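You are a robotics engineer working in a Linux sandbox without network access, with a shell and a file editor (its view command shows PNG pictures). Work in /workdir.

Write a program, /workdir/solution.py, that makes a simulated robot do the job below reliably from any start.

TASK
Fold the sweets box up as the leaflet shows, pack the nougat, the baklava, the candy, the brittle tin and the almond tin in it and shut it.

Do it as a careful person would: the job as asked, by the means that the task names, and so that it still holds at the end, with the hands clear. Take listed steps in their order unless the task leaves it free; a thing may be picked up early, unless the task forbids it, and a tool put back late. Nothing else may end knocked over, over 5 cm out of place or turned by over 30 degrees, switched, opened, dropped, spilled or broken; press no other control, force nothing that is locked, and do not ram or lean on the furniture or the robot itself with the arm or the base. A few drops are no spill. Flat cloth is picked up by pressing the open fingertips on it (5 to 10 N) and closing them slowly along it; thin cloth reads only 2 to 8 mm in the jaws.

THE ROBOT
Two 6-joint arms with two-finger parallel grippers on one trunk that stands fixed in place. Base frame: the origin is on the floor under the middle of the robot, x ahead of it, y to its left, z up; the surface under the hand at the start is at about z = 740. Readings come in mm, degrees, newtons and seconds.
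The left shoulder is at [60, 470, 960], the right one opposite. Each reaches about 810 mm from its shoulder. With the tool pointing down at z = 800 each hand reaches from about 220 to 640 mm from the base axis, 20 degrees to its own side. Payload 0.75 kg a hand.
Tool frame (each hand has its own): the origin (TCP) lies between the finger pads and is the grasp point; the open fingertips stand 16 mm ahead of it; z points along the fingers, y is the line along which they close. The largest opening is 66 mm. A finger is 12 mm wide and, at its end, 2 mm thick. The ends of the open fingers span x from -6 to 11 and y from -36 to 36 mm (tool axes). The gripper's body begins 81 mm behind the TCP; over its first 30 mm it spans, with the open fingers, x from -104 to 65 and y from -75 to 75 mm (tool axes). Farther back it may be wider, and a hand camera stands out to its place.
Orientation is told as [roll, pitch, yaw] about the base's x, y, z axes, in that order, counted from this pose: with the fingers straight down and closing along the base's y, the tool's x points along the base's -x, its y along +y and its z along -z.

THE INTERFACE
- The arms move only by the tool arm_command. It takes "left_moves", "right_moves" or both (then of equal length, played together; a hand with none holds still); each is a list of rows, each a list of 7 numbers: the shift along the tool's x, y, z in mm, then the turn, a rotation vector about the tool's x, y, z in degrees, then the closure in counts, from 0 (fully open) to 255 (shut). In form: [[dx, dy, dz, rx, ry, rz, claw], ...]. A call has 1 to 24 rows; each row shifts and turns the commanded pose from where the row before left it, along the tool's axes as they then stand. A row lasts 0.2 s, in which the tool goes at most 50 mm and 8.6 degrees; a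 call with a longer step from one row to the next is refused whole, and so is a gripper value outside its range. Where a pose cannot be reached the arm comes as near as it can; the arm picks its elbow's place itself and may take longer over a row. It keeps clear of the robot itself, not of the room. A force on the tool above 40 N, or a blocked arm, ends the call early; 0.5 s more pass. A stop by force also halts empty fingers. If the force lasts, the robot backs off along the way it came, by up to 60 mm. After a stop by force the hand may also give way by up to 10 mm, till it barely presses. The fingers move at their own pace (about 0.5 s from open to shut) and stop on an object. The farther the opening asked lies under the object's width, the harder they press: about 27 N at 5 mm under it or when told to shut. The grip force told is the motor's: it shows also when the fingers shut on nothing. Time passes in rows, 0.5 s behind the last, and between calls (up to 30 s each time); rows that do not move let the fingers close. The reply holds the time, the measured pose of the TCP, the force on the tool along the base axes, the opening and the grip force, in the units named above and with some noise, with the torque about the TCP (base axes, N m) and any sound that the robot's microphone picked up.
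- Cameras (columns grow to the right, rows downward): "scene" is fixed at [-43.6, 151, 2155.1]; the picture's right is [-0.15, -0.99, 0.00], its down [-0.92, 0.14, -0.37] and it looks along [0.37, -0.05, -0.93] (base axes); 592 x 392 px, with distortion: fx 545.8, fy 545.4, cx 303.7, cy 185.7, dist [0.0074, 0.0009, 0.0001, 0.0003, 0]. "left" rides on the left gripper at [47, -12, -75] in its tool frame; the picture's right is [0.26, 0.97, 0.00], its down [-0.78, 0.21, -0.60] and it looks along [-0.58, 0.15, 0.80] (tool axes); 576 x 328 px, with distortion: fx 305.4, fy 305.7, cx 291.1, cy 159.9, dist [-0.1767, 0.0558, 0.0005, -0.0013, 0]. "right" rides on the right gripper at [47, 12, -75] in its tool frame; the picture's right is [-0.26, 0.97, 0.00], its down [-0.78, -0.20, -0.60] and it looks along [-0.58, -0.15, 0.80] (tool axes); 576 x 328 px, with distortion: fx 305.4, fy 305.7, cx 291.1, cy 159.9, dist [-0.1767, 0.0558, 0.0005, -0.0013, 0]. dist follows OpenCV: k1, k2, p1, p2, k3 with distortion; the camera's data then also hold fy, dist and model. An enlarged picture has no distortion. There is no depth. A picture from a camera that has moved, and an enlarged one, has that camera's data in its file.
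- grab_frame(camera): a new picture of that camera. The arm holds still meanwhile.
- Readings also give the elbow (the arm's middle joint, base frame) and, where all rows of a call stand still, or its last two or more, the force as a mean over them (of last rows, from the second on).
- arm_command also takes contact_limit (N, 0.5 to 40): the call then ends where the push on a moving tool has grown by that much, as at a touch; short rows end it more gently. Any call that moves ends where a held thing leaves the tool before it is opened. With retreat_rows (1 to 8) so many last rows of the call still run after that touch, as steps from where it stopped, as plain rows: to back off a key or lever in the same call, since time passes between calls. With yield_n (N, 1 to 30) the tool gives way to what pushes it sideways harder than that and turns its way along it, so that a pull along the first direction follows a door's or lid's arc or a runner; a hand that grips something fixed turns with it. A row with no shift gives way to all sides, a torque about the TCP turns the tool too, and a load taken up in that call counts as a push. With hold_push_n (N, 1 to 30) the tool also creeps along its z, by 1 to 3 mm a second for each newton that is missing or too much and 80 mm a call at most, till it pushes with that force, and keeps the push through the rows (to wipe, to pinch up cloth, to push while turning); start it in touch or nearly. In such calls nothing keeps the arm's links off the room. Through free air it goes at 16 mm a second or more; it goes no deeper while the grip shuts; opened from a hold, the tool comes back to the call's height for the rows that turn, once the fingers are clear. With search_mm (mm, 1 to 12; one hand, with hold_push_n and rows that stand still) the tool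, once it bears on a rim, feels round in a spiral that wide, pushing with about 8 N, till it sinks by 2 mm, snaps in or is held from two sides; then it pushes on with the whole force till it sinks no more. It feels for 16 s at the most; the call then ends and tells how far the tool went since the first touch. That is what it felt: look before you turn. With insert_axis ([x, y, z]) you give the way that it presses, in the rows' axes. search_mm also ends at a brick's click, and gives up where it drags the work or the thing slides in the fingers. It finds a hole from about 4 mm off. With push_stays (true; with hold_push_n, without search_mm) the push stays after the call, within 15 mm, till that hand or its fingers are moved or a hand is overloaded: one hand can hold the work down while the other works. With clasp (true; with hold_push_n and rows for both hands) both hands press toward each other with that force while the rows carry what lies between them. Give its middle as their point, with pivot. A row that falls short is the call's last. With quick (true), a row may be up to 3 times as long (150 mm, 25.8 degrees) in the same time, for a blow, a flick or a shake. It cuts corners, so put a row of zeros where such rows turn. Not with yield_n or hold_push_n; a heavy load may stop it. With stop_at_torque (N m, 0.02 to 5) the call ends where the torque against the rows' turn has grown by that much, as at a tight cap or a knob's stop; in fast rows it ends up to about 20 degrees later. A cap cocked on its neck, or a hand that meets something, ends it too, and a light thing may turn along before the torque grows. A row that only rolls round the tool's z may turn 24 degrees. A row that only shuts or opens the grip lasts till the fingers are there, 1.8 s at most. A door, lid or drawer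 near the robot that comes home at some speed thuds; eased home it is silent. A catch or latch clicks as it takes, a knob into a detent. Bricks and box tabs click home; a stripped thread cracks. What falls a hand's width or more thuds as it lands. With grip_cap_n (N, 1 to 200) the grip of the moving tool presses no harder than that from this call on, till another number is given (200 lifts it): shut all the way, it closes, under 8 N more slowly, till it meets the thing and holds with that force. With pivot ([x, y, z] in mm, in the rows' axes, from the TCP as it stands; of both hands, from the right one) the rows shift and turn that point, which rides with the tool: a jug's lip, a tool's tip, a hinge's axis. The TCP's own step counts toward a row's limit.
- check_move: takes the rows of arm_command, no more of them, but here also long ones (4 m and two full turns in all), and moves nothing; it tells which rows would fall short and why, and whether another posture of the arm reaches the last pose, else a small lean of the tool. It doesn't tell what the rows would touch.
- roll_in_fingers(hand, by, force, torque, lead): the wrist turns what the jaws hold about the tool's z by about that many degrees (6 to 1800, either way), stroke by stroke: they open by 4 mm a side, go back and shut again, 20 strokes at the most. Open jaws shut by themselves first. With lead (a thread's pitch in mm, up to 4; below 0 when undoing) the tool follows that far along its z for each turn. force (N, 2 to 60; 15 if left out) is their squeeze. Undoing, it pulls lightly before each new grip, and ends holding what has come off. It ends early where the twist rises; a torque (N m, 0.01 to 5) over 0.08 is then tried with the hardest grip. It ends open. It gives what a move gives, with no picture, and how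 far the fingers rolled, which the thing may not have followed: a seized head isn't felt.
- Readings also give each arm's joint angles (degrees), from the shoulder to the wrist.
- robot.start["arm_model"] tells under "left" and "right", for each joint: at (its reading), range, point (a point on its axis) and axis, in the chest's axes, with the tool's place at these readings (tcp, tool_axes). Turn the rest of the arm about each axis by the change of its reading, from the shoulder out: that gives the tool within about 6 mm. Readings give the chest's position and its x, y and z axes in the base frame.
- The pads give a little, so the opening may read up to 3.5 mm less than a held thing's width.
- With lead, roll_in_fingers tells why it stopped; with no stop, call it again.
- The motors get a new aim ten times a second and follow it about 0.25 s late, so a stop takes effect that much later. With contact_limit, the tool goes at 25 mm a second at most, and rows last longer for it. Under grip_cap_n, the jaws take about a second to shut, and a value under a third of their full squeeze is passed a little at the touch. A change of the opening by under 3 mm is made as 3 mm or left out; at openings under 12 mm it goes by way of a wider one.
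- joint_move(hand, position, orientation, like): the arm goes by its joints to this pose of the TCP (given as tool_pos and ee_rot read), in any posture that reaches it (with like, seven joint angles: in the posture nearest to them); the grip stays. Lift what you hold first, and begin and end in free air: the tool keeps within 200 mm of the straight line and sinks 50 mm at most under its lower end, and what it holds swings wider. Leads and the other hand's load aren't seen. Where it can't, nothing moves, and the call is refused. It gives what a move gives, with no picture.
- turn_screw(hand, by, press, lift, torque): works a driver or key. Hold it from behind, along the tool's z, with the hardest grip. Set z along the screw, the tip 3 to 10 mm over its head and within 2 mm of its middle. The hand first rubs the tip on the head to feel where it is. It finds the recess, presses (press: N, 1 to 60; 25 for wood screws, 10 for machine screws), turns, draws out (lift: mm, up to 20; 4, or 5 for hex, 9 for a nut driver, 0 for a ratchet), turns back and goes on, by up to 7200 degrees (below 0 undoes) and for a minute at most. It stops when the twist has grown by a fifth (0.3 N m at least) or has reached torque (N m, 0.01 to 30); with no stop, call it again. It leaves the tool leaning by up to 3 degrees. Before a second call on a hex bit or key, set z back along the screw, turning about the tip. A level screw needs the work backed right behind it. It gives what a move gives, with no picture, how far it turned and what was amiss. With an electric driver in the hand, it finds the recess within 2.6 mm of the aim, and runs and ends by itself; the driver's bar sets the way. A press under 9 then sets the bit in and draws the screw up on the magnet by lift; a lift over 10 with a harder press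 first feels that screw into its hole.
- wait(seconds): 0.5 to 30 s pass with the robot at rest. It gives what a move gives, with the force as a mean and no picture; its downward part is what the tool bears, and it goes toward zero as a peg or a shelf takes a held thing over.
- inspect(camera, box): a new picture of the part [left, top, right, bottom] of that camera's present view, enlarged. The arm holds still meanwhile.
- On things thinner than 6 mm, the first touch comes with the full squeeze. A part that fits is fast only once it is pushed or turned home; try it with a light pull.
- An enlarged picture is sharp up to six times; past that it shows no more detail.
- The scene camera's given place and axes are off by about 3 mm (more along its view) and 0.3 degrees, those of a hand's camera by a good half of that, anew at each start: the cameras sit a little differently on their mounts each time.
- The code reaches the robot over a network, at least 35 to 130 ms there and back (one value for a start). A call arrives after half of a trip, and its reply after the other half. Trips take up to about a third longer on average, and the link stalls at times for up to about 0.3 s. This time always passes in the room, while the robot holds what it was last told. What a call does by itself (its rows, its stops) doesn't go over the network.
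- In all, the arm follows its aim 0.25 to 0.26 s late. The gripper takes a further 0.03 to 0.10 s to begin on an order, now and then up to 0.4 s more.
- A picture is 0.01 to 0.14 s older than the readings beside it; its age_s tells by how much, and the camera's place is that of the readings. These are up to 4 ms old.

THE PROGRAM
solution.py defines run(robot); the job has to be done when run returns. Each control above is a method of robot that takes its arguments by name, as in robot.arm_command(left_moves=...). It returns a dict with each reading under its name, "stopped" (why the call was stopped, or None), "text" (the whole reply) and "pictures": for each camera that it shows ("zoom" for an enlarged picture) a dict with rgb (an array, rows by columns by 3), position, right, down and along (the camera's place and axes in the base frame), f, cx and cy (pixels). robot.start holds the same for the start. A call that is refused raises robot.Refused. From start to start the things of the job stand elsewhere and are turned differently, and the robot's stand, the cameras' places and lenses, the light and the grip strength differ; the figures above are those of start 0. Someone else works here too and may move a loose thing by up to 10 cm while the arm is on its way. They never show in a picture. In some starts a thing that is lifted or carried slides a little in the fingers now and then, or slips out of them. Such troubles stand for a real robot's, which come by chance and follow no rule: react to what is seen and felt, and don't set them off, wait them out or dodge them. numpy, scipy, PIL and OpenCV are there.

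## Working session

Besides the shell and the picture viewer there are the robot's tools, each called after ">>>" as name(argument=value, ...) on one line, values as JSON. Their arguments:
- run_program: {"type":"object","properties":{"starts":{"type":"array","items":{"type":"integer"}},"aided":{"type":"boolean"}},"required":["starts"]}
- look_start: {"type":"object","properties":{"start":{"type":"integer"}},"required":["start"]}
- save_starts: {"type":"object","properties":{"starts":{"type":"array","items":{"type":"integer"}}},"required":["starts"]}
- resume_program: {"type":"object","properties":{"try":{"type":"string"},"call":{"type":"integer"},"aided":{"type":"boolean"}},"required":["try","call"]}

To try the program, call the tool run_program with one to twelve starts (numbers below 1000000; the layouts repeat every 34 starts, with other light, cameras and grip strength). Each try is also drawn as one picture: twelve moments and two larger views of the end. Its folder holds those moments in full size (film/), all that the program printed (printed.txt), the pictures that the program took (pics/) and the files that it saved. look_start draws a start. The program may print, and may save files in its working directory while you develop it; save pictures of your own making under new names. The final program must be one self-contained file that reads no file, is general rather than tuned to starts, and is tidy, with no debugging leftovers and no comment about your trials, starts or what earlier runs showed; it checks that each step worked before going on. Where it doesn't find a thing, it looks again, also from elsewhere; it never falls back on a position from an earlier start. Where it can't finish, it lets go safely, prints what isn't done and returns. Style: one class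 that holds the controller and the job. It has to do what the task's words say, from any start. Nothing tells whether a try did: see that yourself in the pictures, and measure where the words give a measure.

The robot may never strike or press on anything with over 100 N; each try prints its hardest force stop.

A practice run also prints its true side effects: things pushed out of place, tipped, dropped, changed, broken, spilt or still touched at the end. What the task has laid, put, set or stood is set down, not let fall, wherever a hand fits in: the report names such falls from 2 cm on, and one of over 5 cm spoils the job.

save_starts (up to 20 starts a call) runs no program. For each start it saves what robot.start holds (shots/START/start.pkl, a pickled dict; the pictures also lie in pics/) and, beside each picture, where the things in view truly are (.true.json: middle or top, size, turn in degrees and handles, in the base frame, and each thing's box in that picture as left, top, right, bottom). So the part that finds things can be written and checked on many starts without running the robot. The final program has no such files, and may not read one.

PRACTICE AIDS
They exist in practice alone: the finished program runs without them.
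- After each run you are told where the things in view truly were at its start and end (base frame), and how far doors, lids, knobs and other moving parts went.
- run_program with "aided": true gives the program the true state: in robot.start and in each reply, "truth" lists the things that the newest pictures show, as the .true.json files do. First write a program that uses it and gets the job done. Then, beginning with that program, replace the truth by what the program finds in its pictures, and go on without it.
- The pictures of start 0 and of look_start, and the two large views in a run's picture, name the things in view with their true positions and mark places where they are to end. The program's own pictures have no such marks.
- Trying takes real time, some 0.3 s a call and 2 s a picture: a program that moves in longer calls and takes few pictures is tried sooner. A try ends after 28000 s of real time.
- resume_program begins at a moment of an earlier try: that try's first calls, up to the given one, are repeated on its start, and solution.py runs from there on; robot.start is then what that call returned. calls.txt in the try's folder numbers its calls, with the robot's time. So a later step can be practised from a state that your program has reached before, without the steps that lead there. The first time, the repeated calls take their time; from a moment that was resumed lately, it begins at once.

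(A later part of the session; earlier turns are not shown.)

```bash
cd /workdir; cat dev/head.py dev/ctl.py
```

```text
"""Fold a mailer box from its flat blank, pack five sweets in it and shut it.

Lengths are in mm, angles in degrees, forces in N.  The box frame has its origin
on the table under the middle of the floor panel, with y toward the lid.
"""
import re
from collections import namedtuple
from contextlib import suppress
from functools import partial
from itertools import product

import cv2
import numpy as np
from scipy.ndimage import map_coordinates
from scipy.optimize import least_squares
from scipy.spatial.transform import Rotation

HANDS = ("left", "right")
SIDE = {"left": 1, "right": -1}
OTHER = {"left": "right", "right": "left"}
TABLE = 740.0
CARD = 3.0
EASEL = np.array([200.0, 215.0, 305.0])
UP = np.array([0.0, 0.0, 1.0])
GRID = np.arange(0.0, 1500.0, 5.0)
GROUND = np.stack(np.broadcast_arrays(GRID[:, None], GRID - 750, TABLE), -1)
COMPASS = np.array([wave(np.radians(np.arange(0, 360, 10))) for wave in (np.cos, np.sin)])

# The arms: links, joint senses and limits, servo stiffness, sag and friction.
SHOULDER = {h: np.array([60.0, 470.0 * SIDE[h], 960.0]) for h in HANDS}
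SENSE = {"left": np.array([-1.0, 1, 1, -1, 1, -1]), "right": np.ones(6)}
UPPER_ARM, FOREARM, WRIST = np.array([59.55, 0.0, 300.0]), 300.0, 199.7
FLANGE = np.array([[0.0, 0, 1], [0, 1, 0], [-1, 0, 0]])
DOWN = np.diag([-1.0, 1.0, -1.0])
JOINT_LOW = np.array([-170.0, -100, 14, -165, 10, -170])
JOINT_HIGH = np.array([170.0, 68, 170, 165, 122, 170])
TRUNK = (182.0, 837.0)
SERVO = np.radians([80.0, 250, 210, 55, 110, 35])
SAG = np.array([0.0, 0.21, 0.07, 1.5, 1.5, 4.0])
PLAY = np.array([0.28, 0.70, 0.52, 0.05, 0.10, 0.30])
TIP = np.array([3.0, 0.0, 16.0])
OPEN = 66.0
BITE = 13.0

# A hand as balls (x, y, distance behind the fingertips, radius); a finger's y counts from its inner face.
FINGER = np.array([(k * x, y, h, r) for x, y, h, r in (
    (2.5, 1.7, 3, 2.3), (4.5, 3.3, 10, 3), (6.5, 5.6, 20, 4), (8.5, 8.4, 32, 5.5), (11.5, 11.6, 46, 7.3),
    (14.5, 15.3, 62, 9.5), (13, 16.5, 78, 12)) for k in (1, -1)])
BODY = np.array([(x, y, 101, 15) for x in (-9, 14) for y in range(-63, 64, 21)] + [
    (50, 12, 95, 16), (30, 12, 100, 12), (-97, 0, 131, 33), (-60, 0, 127, 30), (-9, 0, 131, 32),
    (0, 0, 175, 44), (0, 0, 216, 46)], float)
LOAD = np.array([(x, y, 3, 16) for x in (-12, 12) for y in (-16, 16)], float)

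# The blank: for each panel its parent, a point and the axis of its crease, and its outline.
PANELS = {
    "floor": (None, None, None, [(84, -84), (84, 84), (-84, 84), (-84, -84)]),
    "front": ("floor", (0, -84), (-1, 0), [(85, -134), (85, -84), (-85, -84), (-85, -134)]),
    "rim": ("front", (0, -134), (-1, 0), [(81, -141), (81, -134), (-81, -134), (-81, -141)]),
    "inner": ("rim", (0, -141), (-1, 0), [
        (-78.2, -189.8), (-64, -189.8), (-61.8, -193), (-30.8, -193), (-28.3, -189.8), (28.3, -189.8),
        (30.8, -193), (61.8, -193), (64, -189.8), (78.2, -189.8), (80.7, -141), (-80.7, -141)]),
    "back": ("floor", (0, 84), (1, 0), [(84, 84), (84, 134.3), (-84, 134.3), (-84, 84)]),
    "lid": ("back", (0, 134.3), (1, 0), [(80.3, 134.3), (80.3, 292.5), (-80.3, 292.5), (-80.3, 134.3)]),
    "flap": ("lid", (0, 292.5), (1, 0), [(74.7, 292.5), (63, 334.2), (-63, 334.2), (-74.7, 292.5)]),
}
for _s in (1, -1):
    for _name, _parent, _point, _axis, _outline in (
            ("side", "floor", (84, 0), (0, -_s), [(84, -81.6), (134, -81.6), (134, 81.6), (84, 81.6)]),
            ("front ear", ("side", _s), (0, -81), (-1, 0),
             [(87.5, -141.3), (122, -141.3), (131.8, -121.5), (131.8, -81.6), (87.5, -81.6)]),
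            ("back ear", ("side", _s), (0, 81), (1, 0),
             [(87.5, 81.6), (131.8, 81.6), (131.8, 117.5), (122, 138), (87.5, 138)]),
            ("wing", "lid", (79.5, 0), (0, -_s), [
                (80.3, 141), (87.6, 142.3), (96.6, 148.3), (103.5, 156), (113.2, 170.3), (121.3, 187),
                (121.3, 269.5), (80.3, 286)])):
        PANELS[_name, _s] = (_parent, (_point[0] * _s, _point[1]), _axis, [(x * _s, y) for x, y in _outline][::_s])

FRONT_EARS = (("front ear", 1), ("front ear", -1))
LOCKED = {"front": 90.0, "rim": 80.0, "inner": 99.0, **dict.fromkeys(FRONT_EARS, 90.0)}
RIM = (0.0, -80.0, 53.5)

# How front wall, rim and inner wall share the turn as they are rolled over; once the last two are curled, a push on
# the inner wall no longer raises the front wall.
ROLL = np.array([(0, 0, 0), (0, 0, 18), (11, 8, 31), (24, 10, 36), (86, 10, 36), (90, 12, 40), (90, 13, 77),
                 (90, 18, 107), (90, 23, 123), (90, 58, 122), (90, 90, 122)], float)
CURLED = 90.0

# The sweets in the order of packing: their size, their place in the box (across it, and toward the left hand); then
# all their shades and those that only they have, each as lowest and highest hue, least saturation and least vividness.
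Sweet = namedtuple("Sweet", "size round slot shades mark")
SWEETS = {
    "nougat": Sweet((55, 40, 20), False, (-48, 23.5), (78, 160, 0.14, 0.42), (92, 130, 0.2, 0.52)),
    "baklava": Sweet((50, 42, 21), False, (0, 23.5), (-35, 8, 0.12, 0.42), (-20, 4, 0.15, 0.6)),
    "candy": Sweet((56, 36, 20), False, (46, 23.5), (32.5, 60, 0.25, 0.79), (37, 52, 0.31, 0.87)),
    "brittle tin": Sweet((50, 50, 20), True, (-31, -37.5), (4, 17, 0.3, 0.6), (5, 15, 0.44, 0.91)),
    "almond tin": Sweet((50, 50, 20), True, (31, -37.5), (180, 240, 0.12, 0.4), (198, 225, 0.2, 0.5)),
}
CARD_TINT = np.float32((1.0, 0.963, 0.895))

# One moment of a fold: where the hand is, how it pushes and with which finger, and how the card then stands.
Step = namedtuple("Step", "pose opening force finger folds")


class Failed(Exception):
    """A step of the job could not be done."""


def turn(axis, angle):
    """Rotation about the x, y or z axis (0, 1, 2)."""
    c, s = np.cos(np.radians(angle)), np.sin(np.radians(angle))
    i, j = (axis + 1) % 3, (axis + 2) % 3
    R = np.eye(3)
    R[i, i], R[i, j], R[j, i], R[j, j] = c, -s, s, c
    return R


def spin(vector):
    return cv2.Rodrigues(np.radians(np.asarray(vector, float)))[0]


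def spin_of(R):
    return Rotation.from_matrix(R).as_rotvec(degrees=True)


def frame(R=None, p=(0, 0, 0)):
    M = np.eye(4)
    M[:3, :3], M[:3, 3] = np.eye(3) if R is None else R, p
    return M


def inverse(M):
    return frame(M[:3, :3].T, -M[:3, :3].T @ M[:3, 3])


def carry(M, points):
    return np.asarray(points, float) @ M[:3, :3].T + M[:3, 3]


def blend(A, B, t):
    R = A[:3, :3] @ spin(t * spin_of(A[:3, :3].T @ B[:3, :3]))
    return frame(R, A[:3, 3] + t * (B[:3, 3] - A[:3, 3]))


def unit(v):
    return np.asarray(v, float) / max(np.linalg.norm(v), 1e-9)


def wrap(angle):
    return (angle + 180) % 360 - 180


def lean(heading, tilt, roll=0.0):
    """Fingers leaning by tilt from straight down toward heading, rolled about themselves."""
    return turn(2, heading) @ turn(1, -tilt) @ DOWN @ turn(2, roll)


def axes(z, y):
    """Orientation whose fingers point along z and close as nearly along y as they can."""
    z = unit(z)
    y = unit(y - z * np.dot(y, z))
    return np.c_[np.cross(y, z), y, z]


def sin(angle):
    return np.sin(np.radians(angle))


def cos(angle):
    return np.cos(np.radians(angle))


def title(panel):
    return panel if isinstance(panel, str) else f"{'right' if panel[1] > 0 else 'left'} {panel[0]}"


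def on_table(place, height=0.0):
    return frame(turn(2, place[2]), (place[0], place[1], TABLE + height))


def arm_chain(hand, q):
    """Pose of the TCP, and each joint's axis and a point on it."""
    q = q * SENSE[hand]
    R1 = turn(2, q[0])
    R2 = R1 @ turn(1, q[1])
    R3 = R2 @ turn(1, q[2] - 90)
    R5 = R3 @ turn(0, q[3]) @ turn(1, q[4])
    elbow = SHOULDER[hand] + R2 @ UPPER_ARM
    wrist = elbow + FOREARM * R3[:, 0]
    axes = np.array([UP, R1[:, 1], R1[:, 1], R3[:, 0], R5[:, 1], R5[:, 0]]) * SENSE[hand][:, None]
    points = np.array([SHOULDER[hand], SHOULDER[hand], elbow, wrist, wrist, wrist])
    return frame(R5 @ turn(0, q[5]) @ FLANGE, wrist + WRIST * R5[:, 0]), axes, points


def arm_angles(hand, M):
    """Joint angles that put the TCP at M; out of reach, the elbow comes out straight."""
    R = M[:3, :3] @ FLANGE.T
    w = M[:3, 3] - WRIST * R[:, 0] - SHOULDER[hand]
    upper, d = np.linalg.norm(UPPER_ARM), np.linalg.norm(w)
    crook = np.arctan2(UPPER_ARM[0], UPPER_ARM[2])
    at_shoulder = np.arccos(np.clip((upper ** 2 + d ** 2 - FOREARM ** 2) / (2 * upper * d), -1, 1))
    at_elbow = np.arccos(np.clip((upper ** 2 + FOREARM ** 2 - d ** 2) / (2 * upper * FOREARM), -1, 1))
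    q = np.degrees([np.arctan2(w[1], w[0]), np.arccos(w[2] / d) - at_shoulder - crook, np.pi - at_elbow + crook])
    W = (turn(2, q[0]) @ turn(1, q[1] + q[2] - 90)).T @ R
    wrist = [np.arctan2(W[1, 0], -W[2, 0]), np.arccos(np.clip(W[0, 0], -1, 1)), np.arctan2(W[0, 1], W[0, 2])]
    return np.r_[q, np.degrees(wrist)] * SENSE[hand]


def joint_loads(hand, q, force):
    """Torques (N m) at the joints from the arm's weight, and from a force (x, y, z[, aside]) at the fingertips."""
    M, axes, points = arm_chain(hand, q)
    shoulder, elbow, wrist = points[1:4]
    masses = ((0.8, 0.6 * elbow + 0.4 * shoulder, 2), (0.32, 0.65 * elbow + 0.35 * wrist, 3),
              (0.41, 0.15 * elbow + 0.85 * wrist, 4), (0.12, wrist + 45 * M[:3, 2], 5),
              (0.45, carry(M, (-8, 0, -95)), 6))
    weight = np.zeros(6)
    for mass, at, joints in masses:
        weight[:joints] += (np.cross(at - points, -9.81e-3 * mass * UP) * axes).sum(1)[:joints]
    at = carry(M, TIP + (0, sum(force[3:]), 0))
    return weight, (np.cross(at - points, force[:3]) * axes).sum(1) / 1000


def hand_balls(hand, M, opening, load=None):
    """Balls (centre, radius, distance behind the fingertips) that cover a hand at M, its load and its forearm."""
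    finger = FINGER + (0, opening / 2, 0, 0)
    balls = np.r_[finger, finger * (1, -1, 1, 1), BODY * (1, -SIDE[hand], 1, 1), LOAD[:4 if load else 0]]
    elbow, wrist = arm_chain(hand, arm_angles(hand, M @ frame(p=-TIP)))[2][2:4]
    arm = np.c_[np.linspace(wrist, elbow, 7)[1:], np.full((6, 2), (36, 300))]
    return np.r_[np.c_[carry(M, balls[:, :3] * (1, 1, -1)), balls[:, 3], balls[:, 2]], arm]


def room_between(a, b):
    """Least gap between two sets of balls; near the fingertips a gap counts for more."""
    gap = np.linalg.norm(a[:, None, :3] - b[:, :3], axis=2) - a[:, 3:4] - b[:, 3]
    return (gap * np.maximum(1, 70 / (np.maximum(a[:, 4:], b[:, 4]) + 20))).min()


def trunk_gap(balls):
    return (np.linalg.norm(np.maximum(balls[:, (0, 2)] - TRUNK, 0), axis=1) - balls[:, 3]).min(keepdims=True)


def leaning_board(place):
    """The easel, with the middle of its lower edge at a place, as a block."""
    return inverse(on_table(place) @ frame(turn(1, 27))), np.array([-5, -EASEL[1], -100]), EASEL


def panel_frames(folds):
    """For each panel, the map from the flat blank to the box frame."""
    frames = {}
    for name, (parent, point, axis, _) in PANELS.items():
        if parent is None:
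            frames[name] = np.eye(4)
        else:
            R, p = spin(np.r_[axis, 0] * folds.get(name, 0.0)), np.r_[point, CARD / 2]
            frames[name] = frames[parent] @ frame(R, p - R @ p)
    return frames


def cut_edges(spacing):
    """Points along the blank's outer cut edges, as (panel, point, outward normal)."""
    shapes = [np.float32(panel[3]) for panel in PANELS.values()]
    found = []
    for name, shape in zip(PANELS, shapes):
        for a, b in zip(shape, np.roll(shape, -1, 0)):
            length = np.linalg.norm(b - a)
            along, count = (b - a) / length, max(1, int(length / spacing))
            normal = np.array([along[1], -along[0]], float)
            for s in 2 + (np.arange(count) + 0.5) / count * (length - 4) if length > 8 else ():
                p = a + along * s
                if all(cv2.pointPolygonTest(other, tuple(p + 6 * normal), True) < -2 for other in shapes):
                    found.append((name, np.r_[p, CARD], np.r_[normal, 0]))
    return found


def project(picture, camera, points):
    """Pixels of points seen from the camera pose, and whether they fall inside the picture."""
    X = (np.asarray(points, float) - camera[:3, 3]) @ camera[:3, :3]
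    depth = np.maximum(X[..., 2], 1e-3)
    x, y = X[..., 0] / depth, X[..., 1] / depth
    r2 = np.minimum(x * x + y * y, 4)
    k1, k2, p1, p2, k3 = picture.get("dist", np.zeros(5))
    gain = 1 + r2 * (k1 + r2 * (k2 + r2 * k3))
    u = (x * gain + 2 * p1 * x * y + p2 * (r2 + 2 * x * x)) * picture["f"] + picture["cx"]
    v = (y * gain + 2 * p2 * x * y + p1 * (r2 + 2 * y * y)) * picture.get("fy", picture["f"]) + picture["cy"]
    rows, columns = picture["rgb"].shape[:2]
    return np.stack([u, v], -1), (X[..., 2] > 20) & (u > 2) & (u < columns - 3) & (v > 2) & (v < rows - 3)


def sample(image, pixels):
    return map_coordinates(image, [pixels[..., 1], pixels[..., 0]], order=1, mode="nearest")


def given_camera(picture):
    U, _, V = np.linalg.svd(np.c_[picture["right"], picture["down"], picture["along"]])
    return frame(U @ V, picture["position"])


def sweet_corners(name):
    """Points on the edges of a sweet's top and bottom."""
    sweet = SWEETS[name]
    ring = COMPASS.T if sweet.round else np.array(list(product((1, -1), repeat=2)))
    return np.vstack([np.c_[ring / 2, np.full(len(ring), z)] for z in (0, 1)]) * sweet.size


def outline_points(spacing):
    """Points round every panel of the flat blank: the panel's number, the point and the outward normal."""
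    found = []
    for number, panel in enumerate(PANELS.values()):
        shape = np.array(panel[3], float)
        for a, b in zip(shape, np.roll(shape, -1, 0)):
            count, along = int(np.linalg.norm(b - a) / spacing + 0.3), unit(b - a)
            found += [(number, *(a + (b - a) * (k + 0.5) / count), 0, along[1], -along[0], 0) for k in range(count)]
    found = np.array(found)
    return found[:, 0].astype(int), found[:, 1:4], found[:, 4:]


def panel_chart():
    """The flat blank as a chart of panel numbers, two cells to the mm, with its origin at cell 400, 400."""
    chart = np.full((1100, 800), -1, np.int32)
    for number, panel in enumerate(PANELS.values()):
        cv2.fillPoly(chart, [np.int32(np.round(np.array(panel[3]) * 2 + 400))], number)
    return chart


OWNER, POINTS, NORMALS = outline_points(7)
CHART = panel_chart()
FACE = np.argwhere(CHART[::10, ::10] >= 0) * 10
CUT = CHART[tuple(np.int32((POINTS + 1.2 * NORMALS) * 2 + 400.5).T[1::-1])] < 0


def frames_at(place, folds):
    return on_table(place) @ np.array(list(panel_frames(folds).values()))


def placed(frames, index, points):
    """Where points of the outline lie in the base frame."""
    return np.einsum("nij,nj->ni", frames[OWNER[index], :3, :3], points) + frames[OWNER[index], :3, 3]


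def first_hit(frames, eye, targets):
    """How far behind each target the ray from the eye first meets a panel, and which panel that is."""
    R, rays = frames[:, :3, :3], targets - eye
    origin, way = np.einsum("pji,pj->pi", R, eye - frames[:, :3, 3])[:, None], rays @ R
< truncated lines 343-568 >
...ng(h, self.lookout(h, True), OPEN, 150) for h in HANDS}
        self.follow(**{h: path + path[-1:] for h, path in paths.items()})

    def spread_arms(self):
        self.follow(**{h: self.swing(h, frame(lean(-45 * SIDE[h], 0), (320, 370 * SIDE[h], 960)), OPEN, 0)
                       for h in HANDS})

    def withdraw(self):
        """Let go of whatever the hands touch and draw them back."""
        for hand in sorted(HANDS, key=lambda h: np.linalg.norm(self.push[h])):
            for _ in range(3):
                M = self.pose(hand)
                if M[2, 3] > TABLE + 150 and not self.push[hand].any():
                    break
                try:
                    self.goal[hand], self.push[hand] = M, np.zeros(3)
                    self.move(hand, opening=min(OPEN, self.width(hand) + 30), grip=200, rest=2)
                    self.move(hand, M @ frame(p=(0, 0, -30)), self.back_off(M, 75), step=12)
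                    break
                except Failed:
                    continue

    def stand_by(self):
        """Bring both hands to their lookouts."""
        routes = {h: self.route(h, self.lookout(h), OPEN)[0] for h in HANDS}
        for hand in sorted(HANDS, key=lambda h: -routes[h]):
            if np.linalg.norm((inverse(self.lookout(hand)) @ self.goal[hand] - np.eye(4)) * (90, 90, 90, 1)) > 25:
                self.travel(hand, self.back_off(self.lookout(hand), 10), self.opening(hand))
                self.move(hand, self.lookout(hand), opening=OPEN, grip=200, rest=1)
        if self.adrift:
            self.anchor()

    # ------------------------------------------------------------------ the cameras

    def view_of(self, name, picture):
        """A picture with the motor angles under which it was taken."""
        view = dict(picture, name=name, rgb=np.asarray(picture["rgb"]), given=given_camera(picture))
        if name in HANDS:
            view["q"] = arm_angles(name, view["given"] @ inverse(self.mount[name]))
        colour = cv2.GaussianBlur(view["rgb"].astype(np.float32), (0, 0), 0.7)
        view["red"], view["blue"] = colour[..., 0], colour[..., 2]
        return view

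    def look(self, name, box=None):
        if box is None:
            return self.view_of(name, self.call("grab_frame", camera=name)["pictures"][name])
        return self.view_of(name, self.call("inspect", camera=name, box=box)["pictures"]["zoom"])

    def camera(self, view, errors=None):
        """True pose of the camera of a view."""
        name = view["name"]
        errors = self.errors[name] if errors is None else errors
        seat = view["given"] if name == "scene" else self.tcp_at(name, view["q"], errors) @ self.mount[name]
        return seat @ frame(spin(errors[-3:]), errors[-6:-3])

    def box(self):
        return on_table(self.place)

    @staticmethod
    def card_and_table(view):
        """How much each pixel looks like pale card, and like the brown table."""
        ratio = view["blue"] / (view["red"] + 1)
        return (np.clip((ratio - 0.58) * 8, 0, 1) * np.clip((view["red"] - 60) / 40, 0, 1),
                np.clip((0.68 - ratio) * 8, 0, 1) * np.clip((view["red"] - 30) / 25, 0, 1))

    def flat_edges(self):
        B = self.box()
        return carry(B, [e[1] for e in self.edges]), np.array([e[2] for e in self.edges]) @ B[:3, :3].T

    def find_rim(self, view, camera, points, normals, reach):
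        """Where card meets table near the projected points: which were found, their pixels and normals."""
        pixels, seen = project(view, camera, points)
        tangent = project(view, camera, points + np.cross(normals, UP))[0] - pixels
        across = tangent[:, ::-1] * [-1, 1] / (np.linalg.norm(tangent, axis=1, keepdims=True) + 1e-9)
        across *= np.sign((across * (project(view, camera, points + normals)[0] - pixels)).sum(1))[:, None]
        offsets = np.arange(-reach - 3, reach + 3.1, 0.5)
        line = pixels[:, None] + offsets[:, None] * across[:, None]
        blue, red = sample(view["blue"], line), sample(view["red"], line)
        drop = blue[:, 4:-8] - blue[:, 8:-4]
        likely = (red[:, 12:] > 35) & (blue[:, 12:] < 0.72 * red[:, 12:]) & (blue[:, :-12] > 0.66 * red[:, :-12])
        i, k = np.arange(len(points)), (drop * likely)[:, 1:-1].argmax(1) + 1
        a, b, c = drop[i, k - 1], drop[i, k], drop[i, k + 1]
        offset = offsets[6:-6][k] + 0.5 * np.clip(0.5 * (a - c) / np.minimum(a - 2 * b + c, -1e-3), -1, 1)
        found = seen & likely[i, k] & (b > 0.15 * blue[i, k]) & (points[:, 0] > TRUNK[0] + 45)
        return found, (pixels + offset[:, None] * across)[found], across[found]

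    def match_blank(self, view, spread):
        """Pixels of the flat blank's rim in a view whose camera may be turned by up to spread degrees."""
        points, normals = self.flat_edges()
        camera = self.camera(view)
        card, table = (cv2.GaussianBlur(m, (0, 0), 2) for m in self.card_and_table(view))
        pivot, grid = camera @ frame(p=(0, 0, 60)), np.linspace(-spread, spread, 2 * int(spread) + 1)

        def score(C):
            (inner, seen), (outer, _) = project(view, C, points - 4 * normals), project(view, C, points + 4 * normals)
            return (sample(card, inner) * sample(table, outer) * seen).sum()

        camera = max((pivot @ frame(spin((a, b, c))) @ inverse(pivot) @ camera
                      for a in grid for b in grid for c in grid[::2]), key=score)
        for reach in (12, 8, 5, 3, 3):
            found, pixels, across = self.find_rim(view, camera, points, normals, reach)
            if found.sum() < 25:
                return None

            def misfit(x):
                at = project(view, camera @ frame(spin(x[3:]), x[:3]), points[found])[0]
                return np.r_[((at - pixels) * across).sum(1), x[:3] / 30, x[3:] / 5]

            fit = least_squares(misfit, np.zeros(6), loss="cauchy", f_scale=reach / 6)
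            camera = camera @ frame(spin(fit.x[3:]), fit.x[:3])
        close = abs(fit.fun[:-6]) < 1.2
        if close.sum() < max(25, 0.6 * len(close)):
            return None
        return view, np.flatnonzero(found)[close], pixels[close], across[close]

    def adjust(self, matches):
        """Fit the blank's place and the errors of arms and cameras to matched views; tells the worst one's miss."""
        arm = np.r_[1.0, 0.7, 0.7, 3, 1, 2.5, 3, 3, 3, 0.5, 0.5, 0.2, 1, 1, 2.5, 0.2, 0.2, 0.2]
        scale = np.r_[arm, arm, 3, 3, 5, 0.3, 0.3, 0.3, 300, 300, 300]
        place, rim = self.place.copy(), np.array([e[1] for e in self.edges])

        def unpack(x):
            x = x * scale
            return {"left": x[:18], "right": x[18:36], "scene": x[36:42]}, place + x[42:]

        def misfit(x):
            errors, at = unpack(x)
            parts = [x]
            for view, index, pixels, across in matches:
                seen = project(view, self.camera(view, errors[view["name"]]), carry(on_table(at), rim[index]))[0]
                miss = ((seen - pixels) * across).sum(1) / 1.5
                parts.append(miss / (1 + miss ** 2) ** 0.3)
            return np.concatenate(parts)

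        start = np.r_[self.errors["left"], self.errors["right"], self.errors["scene"], 0, 0, 0] / scale
        fit = least_squares(misfit, start, x_scale="jac", max_nfev=25)
        self.errors, self.place = unpack(fit.x)
        parts = np.split(fit.fun, np.cumsum([len(start)] + [len(match[1]) for match in matches]))[1:-1]
        return 1.5 * max(np.percentile(abs(part), 70) for part in parts)

    def search_blank(self, views):
        """The blank's place from views of the table: the best match of its rim and its face."""
        cell = 4.0
        xs, ys = np.arange(-150, 1000, cell), np.arange(-600, 600, cell)
        ground = np.stack([*np.meshgrid(xs, ys, indexing="ij"), np.full((len(xs), len(ys)), TABLE + CARD)], -1)
        card, table = np.zeros((2,) + ground.shape[:2], np.float32)
        for view in views:
            pixels, seen = project(view, self.camera(view), ground)
            weight = seen * (1.0 if view["name"] == "scene" else 0.35)
            for total, mask in zip((card, table), self.card_and_table(view)):
                total += sample(mask, pixels) * weight
        rim = np.array([e[1][:2] + 8 * e[2][:2] for e in self.edges])
        best, half = (-np.inf, None), 90
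        for yaw in range(-180, 180, 3):
            R = turn(2, yaw)[:2, :2]
            face, ring = np.zeros((2, 2 * half + 1, 2 * half + 1), np.float32)
            for panel in PANELS.values():
                cv2.fillPoly(face, [np.int32(np.round(np.array(panel[3]) @ R.T / cell + half))[:, ::-1]], 1.0)
            for i, j in np.int32(np.round(rim @ R.T / cell + half)):
                cv2.circle(ring, (int(j), int(i)), 2, 1.0, -1)
            ring *= 1 - face
            score = (cv2.matchTemplate(card - 1.5 * table, face / face.sum(), cv2.TM_CCORR)
                     + cv2.matchTemplate(table - 0.5 * card, ring / ring.sum(), cv2.TM_CCORR))
            i, j = np.unravel_index(score.argmax(), score.shape)
            best = max(best, (score[i, j], (xs[i + half], ys[j + half], yaw)))
        return np.array(best[1], float)

    def viewpoint(self, hand, target, distance, R, aside=0.0):
        """Pose of the fingertips with orientation R from which the camera faces target."""
        mount = self.mount[hand]
        at = target - R @ mount[:3, :3] @ unit((aside * SIDE[hand], -0.1, 1)) * distance
        return frame(R, at - R @ (mount[:3, 3] - TIP))

    def survey_poses(self, hand, count=6):
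        """Poses that see much of the blank's rim and differ widely in every joint."""
        points, _ = self.flat_edges()
        picture = self.lenses[hand]
        free = cv2.erode(np.uint8(self.finger_mask(hand) == 0), np.ones((9, 9), np.uint8)).astype(np.float32)
        random, options = self.random, []
        for _ in range(1500):
            R = lean(-60 * SIDE[hand] + random.uniform(-90, 90), random.uniform(0, 35), random.uniform(-180, 180))
            target = carry(self.box(), (random.uniform(-100, 100), random.uniform(-150, 280), 0))
            M = self.viewpoint(hand, target, random.uniform(220, 340), R)
            x, y, z = M[:3, 3]
            if z < TABLE + 75 or not 290 < x < 500 or y * SIDE[hand] < -60 or self.margin(hand, M) < 12:
                continue
            pixels, seen = project(picture, M @ frame(p=-TIP) @ self.mount[hand], points)
            options.append(((sample(free, pixels) * seen).sum(), self.solve(hand, M), M))
        options = sorted(options, key=lambda o: -o[0])[:max(count, len(options) // 2)]
        chosen, scale = options[:1], np.array([15, 12, 20, 20, 20, 110])
        while len(chosen) < min(count, len(options)):
            chosen.append(max(options, key=lambda o: o[0] * min(np.linalg.norm((o[1] - c[1]) / scale) for c in chosen)))
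        return [c[2] for c in sorted(chosen, key=lambda c: -c[1][5])]

    def finger_mask(self, hand):
        """Where the open fingers stand in a hand's picture."""
        return np.uint8(np.asarray(self.lenses[hand]["rgb"]).max(2) < 70)

    def survey(self, views):
        """Find the blank and learn from views of it how arms and cameras truly stand; tells whether all agree."""
        self.errors = {name: np.zeros_like(errors) for name, errors in self.errors.items()}
        matches, miss = [], np.inf
        for hand in (None, *HANDS):
            for M in self.survey_poses(hand) if hand else ():
                path = self.swing(hand, M, OPEN, 75)
                self.follow(**{hand: path + path[-1:] * 2})
                views.append(self.look(hand))
                match = self.match_blank(views[-1], 6 if sum(m[0]["name"] == hand for m in matches) < 2 else 2)
                if match:
                    matches.append(match)
                    self.adjust(matches)
            self.spread_arms()
            views.append(self.look("scene"))
            if not hand:
                self.place = self.search_blank(views)
            matches += filter(None, [self.match_blank(views[-1], 0)])
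            miss = self.adjust(matches) if matches else miss
        print("calibrated", "".join(m[0]["name"][0] for m in matches), round(miss, 2), self.place)  #dev
        return miss < 1.0 and all(sum(m[0]["name"] == hand for m in matches) > 3 for hand in HANDS)

    def calibrate(self):
        """Get to know the arms, the cameras, the table and where the blank and the sweets lie."""
        views = [self.view_of(name, picture) for name, picture in self.lenses.items()]
        self.anchor()
        for _ in range(3):
            if self.survey(views):
                break
            self.stand_by()
            views = [self.look(hand) for hand in HANDS]
        else:
            raise Failed("the blank cannot be made out")
        self.measure_table(views)
        self.find_easel()
        self.balance(views)
        views = [self.prepare(view) for view in views]
        for name in reversed(SWEETS):
            self.search(name, views)

    def measure_table(self, views):
        """Map the bare table top and find its near edge."""
        bare = np.zeros(GROUND.shape[:2], np.uint8)
        for view in views:
            pixels, seen = project(view, self.camera(view), GROUND)
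            bare |= seen & (sample(self.card_and_table(view)[1], pixels) > 0.8)
        for panel in PANELS.values():
            outline = carry(self.box(), np.c_[panel[3], np.zeros(len(panel[3]))])[:, :2] + (0, 750)
            cv2.fillPoly(bare, [np.int32(outline[:, ::-1] / GRID[1] + 0.5)], 2)
        self.bare = cv2.morphologyEx(np.uint8(bare > 0), cv2.MORPH_CLOSE, np.ones((3, 3), np.uint8))
        beside = abs(GRID - 750) < 450
        top = ((bare == 1)[:, beside].sum(1) / (bare != 2)[:, beside].sum(1)) > 0.4
        middle = int(self.place[0] / GRID[1])
        self.near_edge = min(GRID[np.flatnonzero(~top[:middle])[-1] + 1], self.place[0] - 120)
        print("table", self.near_edge); cv2.imwrite('bare.png', bare[::-1, ::-1] * 120)  #dev

    def find_easel(self):
        """Find the leaflet's easel by the ground that it hides, and keep it as a block that leans back."""
        best, half = (-np.inf, None), 60
        cells = GRID[1] * (np.indices((2 * half + 1, 2 * half + 1)).transpose(1, 2, 0) - half)
        for yaw in range(-30, 31, 2):
            deep, aside = np.moveaxis(cells @ turn(2, yaw)[:2, :2], 2, 0)
            foot = (abs(deep - 45) < 45) & (abs(aside) < EASEL[1])
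            around = (abs(deep - 25) < 65) & (abs(aside) < EASEL[1] + 40) & ~foot
            pattern = np.float32(around / around.sum() - foot / foot.sum())
            score = cv2.matchTemplate(np.float32(self.bare), pattern, cv2.TM_CCORR)[40:110]
            i, j = np.unravel_index(score.argmax(), score.shape)
            best = max(best, (score[i, j], (GRID[i + 40 + half], GRID[j + half] - 750, yaw)))
        print("easel", best)  #dev
        self.easel = leaning_board(best[1])
```

```bash
cd /workdir; sed -n 340,347p dev/head.py; sed -n 1,225p dev/ctl.py
```

```text
    """How far behind each target the ray from the eye first meets a panel, and which panel that is."""
    R, rays = frames[:, :3, :3], targets - eye
    origin, way = np.einsum("pji,pj->pi", R, eye - frames[:, :3, 3])[:, None], rays @ R
    t = (CARD / 2 - origin[..., 2]) / (way[..., 2] + 1e-9)
    cell = np.clip((origin[..., :2] + t[..., None] * way[..., :2]) * 2 + 400.5, 0, (799, 1099)).astype(int)
    t[(CHART[cell[..., 1], cell[..., 0]] != np.arange(len(R))[:, None]) | (t < 0)] = np.inf
    return (t.min(0) - 1) * np.linalg.norm(rays, axis=1), t.argmin(0)

class BoxFolder:
    """The controller of both arms and the job that it does."""

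    def __init__(self, robot):
        self.robot = robot
        self.reply = robot.start
        self.command = {h: self.read_pose(h) for h in HANDS}
        self.claw = {h: 0 for h in HANDS}
        self.mount = {h: inverse(self.read_pose(h)) @ given_camera(robot.start["pictures"][h]) for h in HANDS}
        self.lenses = robot.start["pictures"]
        self.errors = {"left": np.zeros(18), "right": np.zeros(18), "scene": np.zeros(6)}
        self.bias = {h: np.zeros(6) for h in HANDS}
        self.goal = {h: self.pose(h) for h in HANDS}
        self.push = {h: np.zeros(3) for h in HANDS}
        self.adrift, self.heard = True, ""
        self.troubles, self.random = 0, np.random.default_rng(0)
        self.place = np.zeros(3)
        self.folds = {name: 0.0 for name in PANELS}
        self.sweets, self.views = {}, []
        self.white = dict.fromkeys(self.lenses, (190.0, 183.0, 170.0))
        self.near_edge, self.easel = 320.0, leaning_board((610, 0, 0))
        self.edges = cut_edges(5)

    # ------------------------------------------------------------------ the arms

    def call(self, control, **arguments):
        reply = getattr(self.robot, control)(**arguments)
        if "left_tool_pos" in reply:
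            self.reply = reply
        self.heard += str(reply.get("heard") or "")
        return reply

    def read_pose(self, hand):
        R = Rotation.from_euler("xyz", self.reply[hand + "_ee_rot"], degrees=True).as_matrix()
        return frame(R @ DOWN, self.reply[hand + "_tool_pos"])

    def motors(self, hand):
        return arm_angles(hand, self.read_pose(hand))

    def stand(self, hand, errors):
        """How the arm's foot truly stands against its drawing."""
        R = spin(errors[9:12])
        return frame(R, SHOULDER[hand] - R @ SHOULDER[hand] + errors[6:9])

    def tcp_at(self, hand, q, errors):
        return self.stand(hand, errors) @ arm_chain(hand, q + errors[:6])[0]

    def pose(self, hand):
        """True pose of the point between the fingertips."""
        return self.tcp_at(hand, self.motors(hand), self.errors[hand]) @ frame(p=TIP)

    def solve(self, hand, M):
        """Motor angles that truly put the point between the fingertips at M."""
        errors = self.errors[hand]
        return arm_angles(hand, inverse(self.stand(hand, errors)) @ M @ frame(p=-TIP)) - errors[:6]

    def margin(self, hand, M):
        """Degrees that the nearest joint has left to its limit at M."""
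        q = self.solve(hand, M)
        return min((q - JOINT_LOW).min(), (JOINT_HIGH - q).min())

    def aim_for(self, hand, q, sense, force):
        """Commanded pose under which the soft joints come to q while the fingertips push with force."""
        weight, load = joint_loads(hand, q, force)
        return arm_chain(hand, q - SAG * weight + PLAY * sense + load / SERVO + self.bias[hand])[0]

    def rows_along(self, hand, path):
        """Rows for a path of (true pose, opening, force), with sag and friction made up for."""
        command, rows = self.command[hand], []
        q_before = self.solve(hand, self.goal[hand]) if np.any(path[0][2]) else self.motors(hand)
        sense = np.zeros(6)
        for M, opening, force in path:
            q = self.solve(hand, M)
            step = q - q_before
            if (q < JOINT_LOW - 4).any() or (q > JOINT_HIGH + 2).any() or abs(step).max() > 90:
                raise Failed(f"the {hand} hand cannot reach where it has to go")
            sense = np.where(abs(step) > 1e-6, np.clip(step / 0.05, -1, 1), sense)
            target = self.aim_for(hand, q, sense, force)
            D = inverse(command) @ target
            shift, rotation = D[:3, 3], spin_of(D[:3, :3])
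            part = min(1.0, 49.5 / (np.linalg.norm(shift) + 1e-9), 8.55 / (np.linalg.norm(rotation) + 1e-9))
            rows.append([*(part * shift).tolist(), *(part * rotation).tolist(), round(255 * (1 - opening / OPEN))])
            command, q_before = command @ frame(spin(part * rotation), part * shift), q
        return rows

    def follow(self, grip=None, **paths):
        """Play the hands' paths together; a stop because the card gave way between the fingers is passed over."""
        length = max(map(len, paths.values()))
        paths = {h: path + path[-1:] * (length - len(path)) for h, path in paths.items()}
        rows = {h: self.rows_along(h, path) for h, path in paths.items()}
        for first in range(0, length, 24):
            part = {h: rows[h][first:first + 24] for h in rows}
            reply = self.call("arm_command", **{h + "_moves": part[h] for h in part},
                              **({"grip_cap_n": grip} if grip else {}))
            self.claw.update({h: part[h][-1][6] for h in part})
            if reply["stopped"] or "out of reach" in reply["text"]:
                staying = {h: [(self.goal[h], self.opening(h), self.push[h])] * 2 for h in HANDS}
                self.adrift = True
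                for h in HANDS if "now the measured one" in reply["text"] else part:
                    self.command[h] = self.aim_for(h, self.motors(h), np.zeros(6), (0, 0, 0))
                    self.goal[h], self.push[h] = self.pose(h), np.zeros(3)
                slip = re.search(r"row (\d+).*left the tool", reply["stopped"] or "")
                if not slip:
                    raise Failed(reply["stopped"] or "a pose is out of reach")
                print('  resumed', self.ncall)  #dev
                done = min(first + int(slip[1]), length - 1)
                return self.follow(**{**staying, **{h: path[done:] for h, path in paths.items()}})
            for h in part:
                for row in part[h]:
                    self.command[h] = self.command[h] @ frame(spin(row[3:6]), row[:3])
        for h, path in paths.items():
            self.goal[h], self.push[h] = path[-1][0], np.array(path[-1][2], float)

    def width(self, hand):
        return self.reply[hand + "_gripper_width"]

    def opening(self, hand):
        return OPEN * (1 - self.claw[hand] / 255)

    def line(self, hand, poses, step=20.0, opening=None, force=(0, 0, 0), start=None):
        """A path through the poses in straight pieces, in rows of at most step mm."""
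        path, A = [], self.goal[hand] if start is None else start
        opening = self.opening(hand) if opening is None else opening
        for B in poses:
            D = inverse(A) @ B
            count = int(max(np.linalg.norm(D[:3, 3]) / step, np.linalg.norm(spin_of(D[:3, :3])) / min(7, step))) + 1
            path += [(blend(A, B, (i + 1) / count), opening, force) for i in range(count)]
            A = B
        return path

    def move(self, hand, *poses, rest=0, grip=None, **how):
        path = self.line(hand, poses or [self.goal[hand]], **how)
        self.follow(grip, **{hand: path + path[-1:] * rest})

    def settle(self, hand, within=1.0, tries=3):
        """Work off what friction has left of the error, in free air."""
        for _ in range(tries):
            if np.linalg.norm(self.pose(hand)[:3, 3] - self.goal[hand][:3, 3]) < within:
                return
            miss = self.solve(hand, self.goal[hand]) - self.motors(hand)
            self.follow(**{hand: [(self.goal[hand], self.opening(hand), (0, 0, 0))]})
            left = self.solve(hand, self.goal[hand]) - self.motors(hand)
            self.bias[hand] += np.clip(0.7 * left, -0.3, 0.3) * (abs(miss) > 0.03)

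    def swing(self, hand, M, opening, height, start=None):
        """A path to M by the joints, with the fingertips at a height over the table except at its two ends."""
        A, path, floor = self.goal[hand] if start is None else start, [], TABLE + height
        ends = [frame(p=UP * max(0, floor - X[2, 3])) @ X for X in (A, M)]
        q0, q1 = (self.solve(hand, X) for X in ends)
        poses = []
        for t in np.linspace(0, 1, 61):
            X = self.tcp_at(hand, q0 + t * (q1 - q0), self.errors[hand]) @ frame(p=TIP)
            poses.append(frame(p=UP * max(0, floor - X[2, 3])) @ X)
        poses = [A] + poses + [M]
        steps = [inverse(X) @ Y for X, Y in zip(poses, poses[1:])]
        cost = np.r_[0, np.cumsum([1e-6 + max(np.linalg.norm(D[:3, 3]) / 36, np.linalg.norm(spin_of(D[:3, :3])) / 7.5)
                                   for D in steps])]
        for s in np.linspace(0, cost[-1], int(cost[-1]) + 2)[1:]:
            i = min(np.searchsorted(cost, s) - 1, len(steps) - 1)
            X = blend(poses[i], poses[i + 1], (s - cost[i]) / (cost[i + 1] - cost[i]))
            path.append((X, opening, (0, 0, 0)))
        return path

    def ways(self, hand, M, opening, lowest):
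        """Paths to M: straight swings at rising heights, then detours by an upright pose nearer the trunk."""
        for height in range(lowest, 320, 45):
            yield self.swing(hand, M, opening, height)
        q0, q1 = self.solve(hand, self.goal[hand]), self.solve(hand, M)
        for height, x, t in product((240, 170, 290), (420, 340), (1, 0.5, 0)):
            X = arm_chain(hand, q0 + t * (q1 - q0))[0]
            via = frame(axes(-UP, X[:3, 1]), (x, X[1, 3], TABLE + height))
            yield (self.swing(hand, via, opening, height if t == 1 else lowest)
                   + self.swing(hand, M, opening, height if t == 0 else lowest, via))

    def route(self, hand, M, opening, lowest=90, load=None):
        """The first way to M that clears the box and the other hand, with the room that it leaves."""
        things, other = self.standing(self.folds) + self.lying(load), self.balls(OTHER[hand])
        best, enough = (-np.inf, None), 16
        for path in self.ways(hand, M, opening, lowest):
            if min(self.margin(hand, X) for X, _, _ in path) < -2:
                continue
            balls = [hand_balls(hand, X, max(opening, self.width(hand)), load) for X, _, _ in path[:-1] or path]
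            room = min(min(self.room(b, things), room_between(b, other) - 10) for b in balls)
            if room > best[0] + 2:
                best = (room, path)
            enough -= 0.5
            if best[0] > enough:
                break
        return best if best[1] else (0, self.swing(hand, M, opening, 20))

    def travel(self, hand, M, opening, **how):
        room, path = self.route(hand, M, opening, **how)
        if room < 5: print('tight route', hand, round(room, 1))  #dev
        self.follow(**{hand: path})

    def balls(self, hand):
        return hand_balls(hand, self.pose(hand), self.width(hand))

    def back_off(self, M, distance):
        return frame(p=distance * unit(UP - M[:3, 2])) @ M

    def anchor(self):
        """Make the commanded poses known by small moves to poses given outright."""
        for hand in HANDS:
            M = frame(p=10 * UP) @ self.read_pose(hand)
            angles = Rotation.from_matrix(M[:3, :3] @ DOWN).as_euler("xyz", degrees=True)
            self.call("joint_move", hand=hand, position=M[:3, 3].tolist(), orientation=angles.tolist(),
                      like=self.reply[hand + "_joint angles"])
            self.command[hand], self.goal[hand] = M, self.pose(hand)
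        self.adrift = False

    def lookout(self, hand, aside=False):
        """Where a hand waits with its camera on the box: near the trunk, or out at its side."""
        target = np.clip(carry(self.box(), (0, 45, 0)), (400, -60, 0), (430, 60, np.inf))
        if aside:
            return self.viewpoint(hand, target, 490, lean(-112 * SIDE[hand], 22), 0.05)
        return self.viewpoint(hand, target, 440, lean(-70 * SIDE[hand], 6), -0.09)

    def step_aside(self):
        """Take both hands out to their sides."""
        paths = {h: self.swing(h, self.lookout(h, True), OPEN, 150) for h in HANDS}
        self.follow(**{h: path + path[-1:] for h, path in paths.items()})

    def spread_arms(self):
        self.follow(**{h: self.swing(h, frame(lean(-45 * SIDE[h], 0), (320, 370 * SIDE[h], 960)), OPEN, 0)
```

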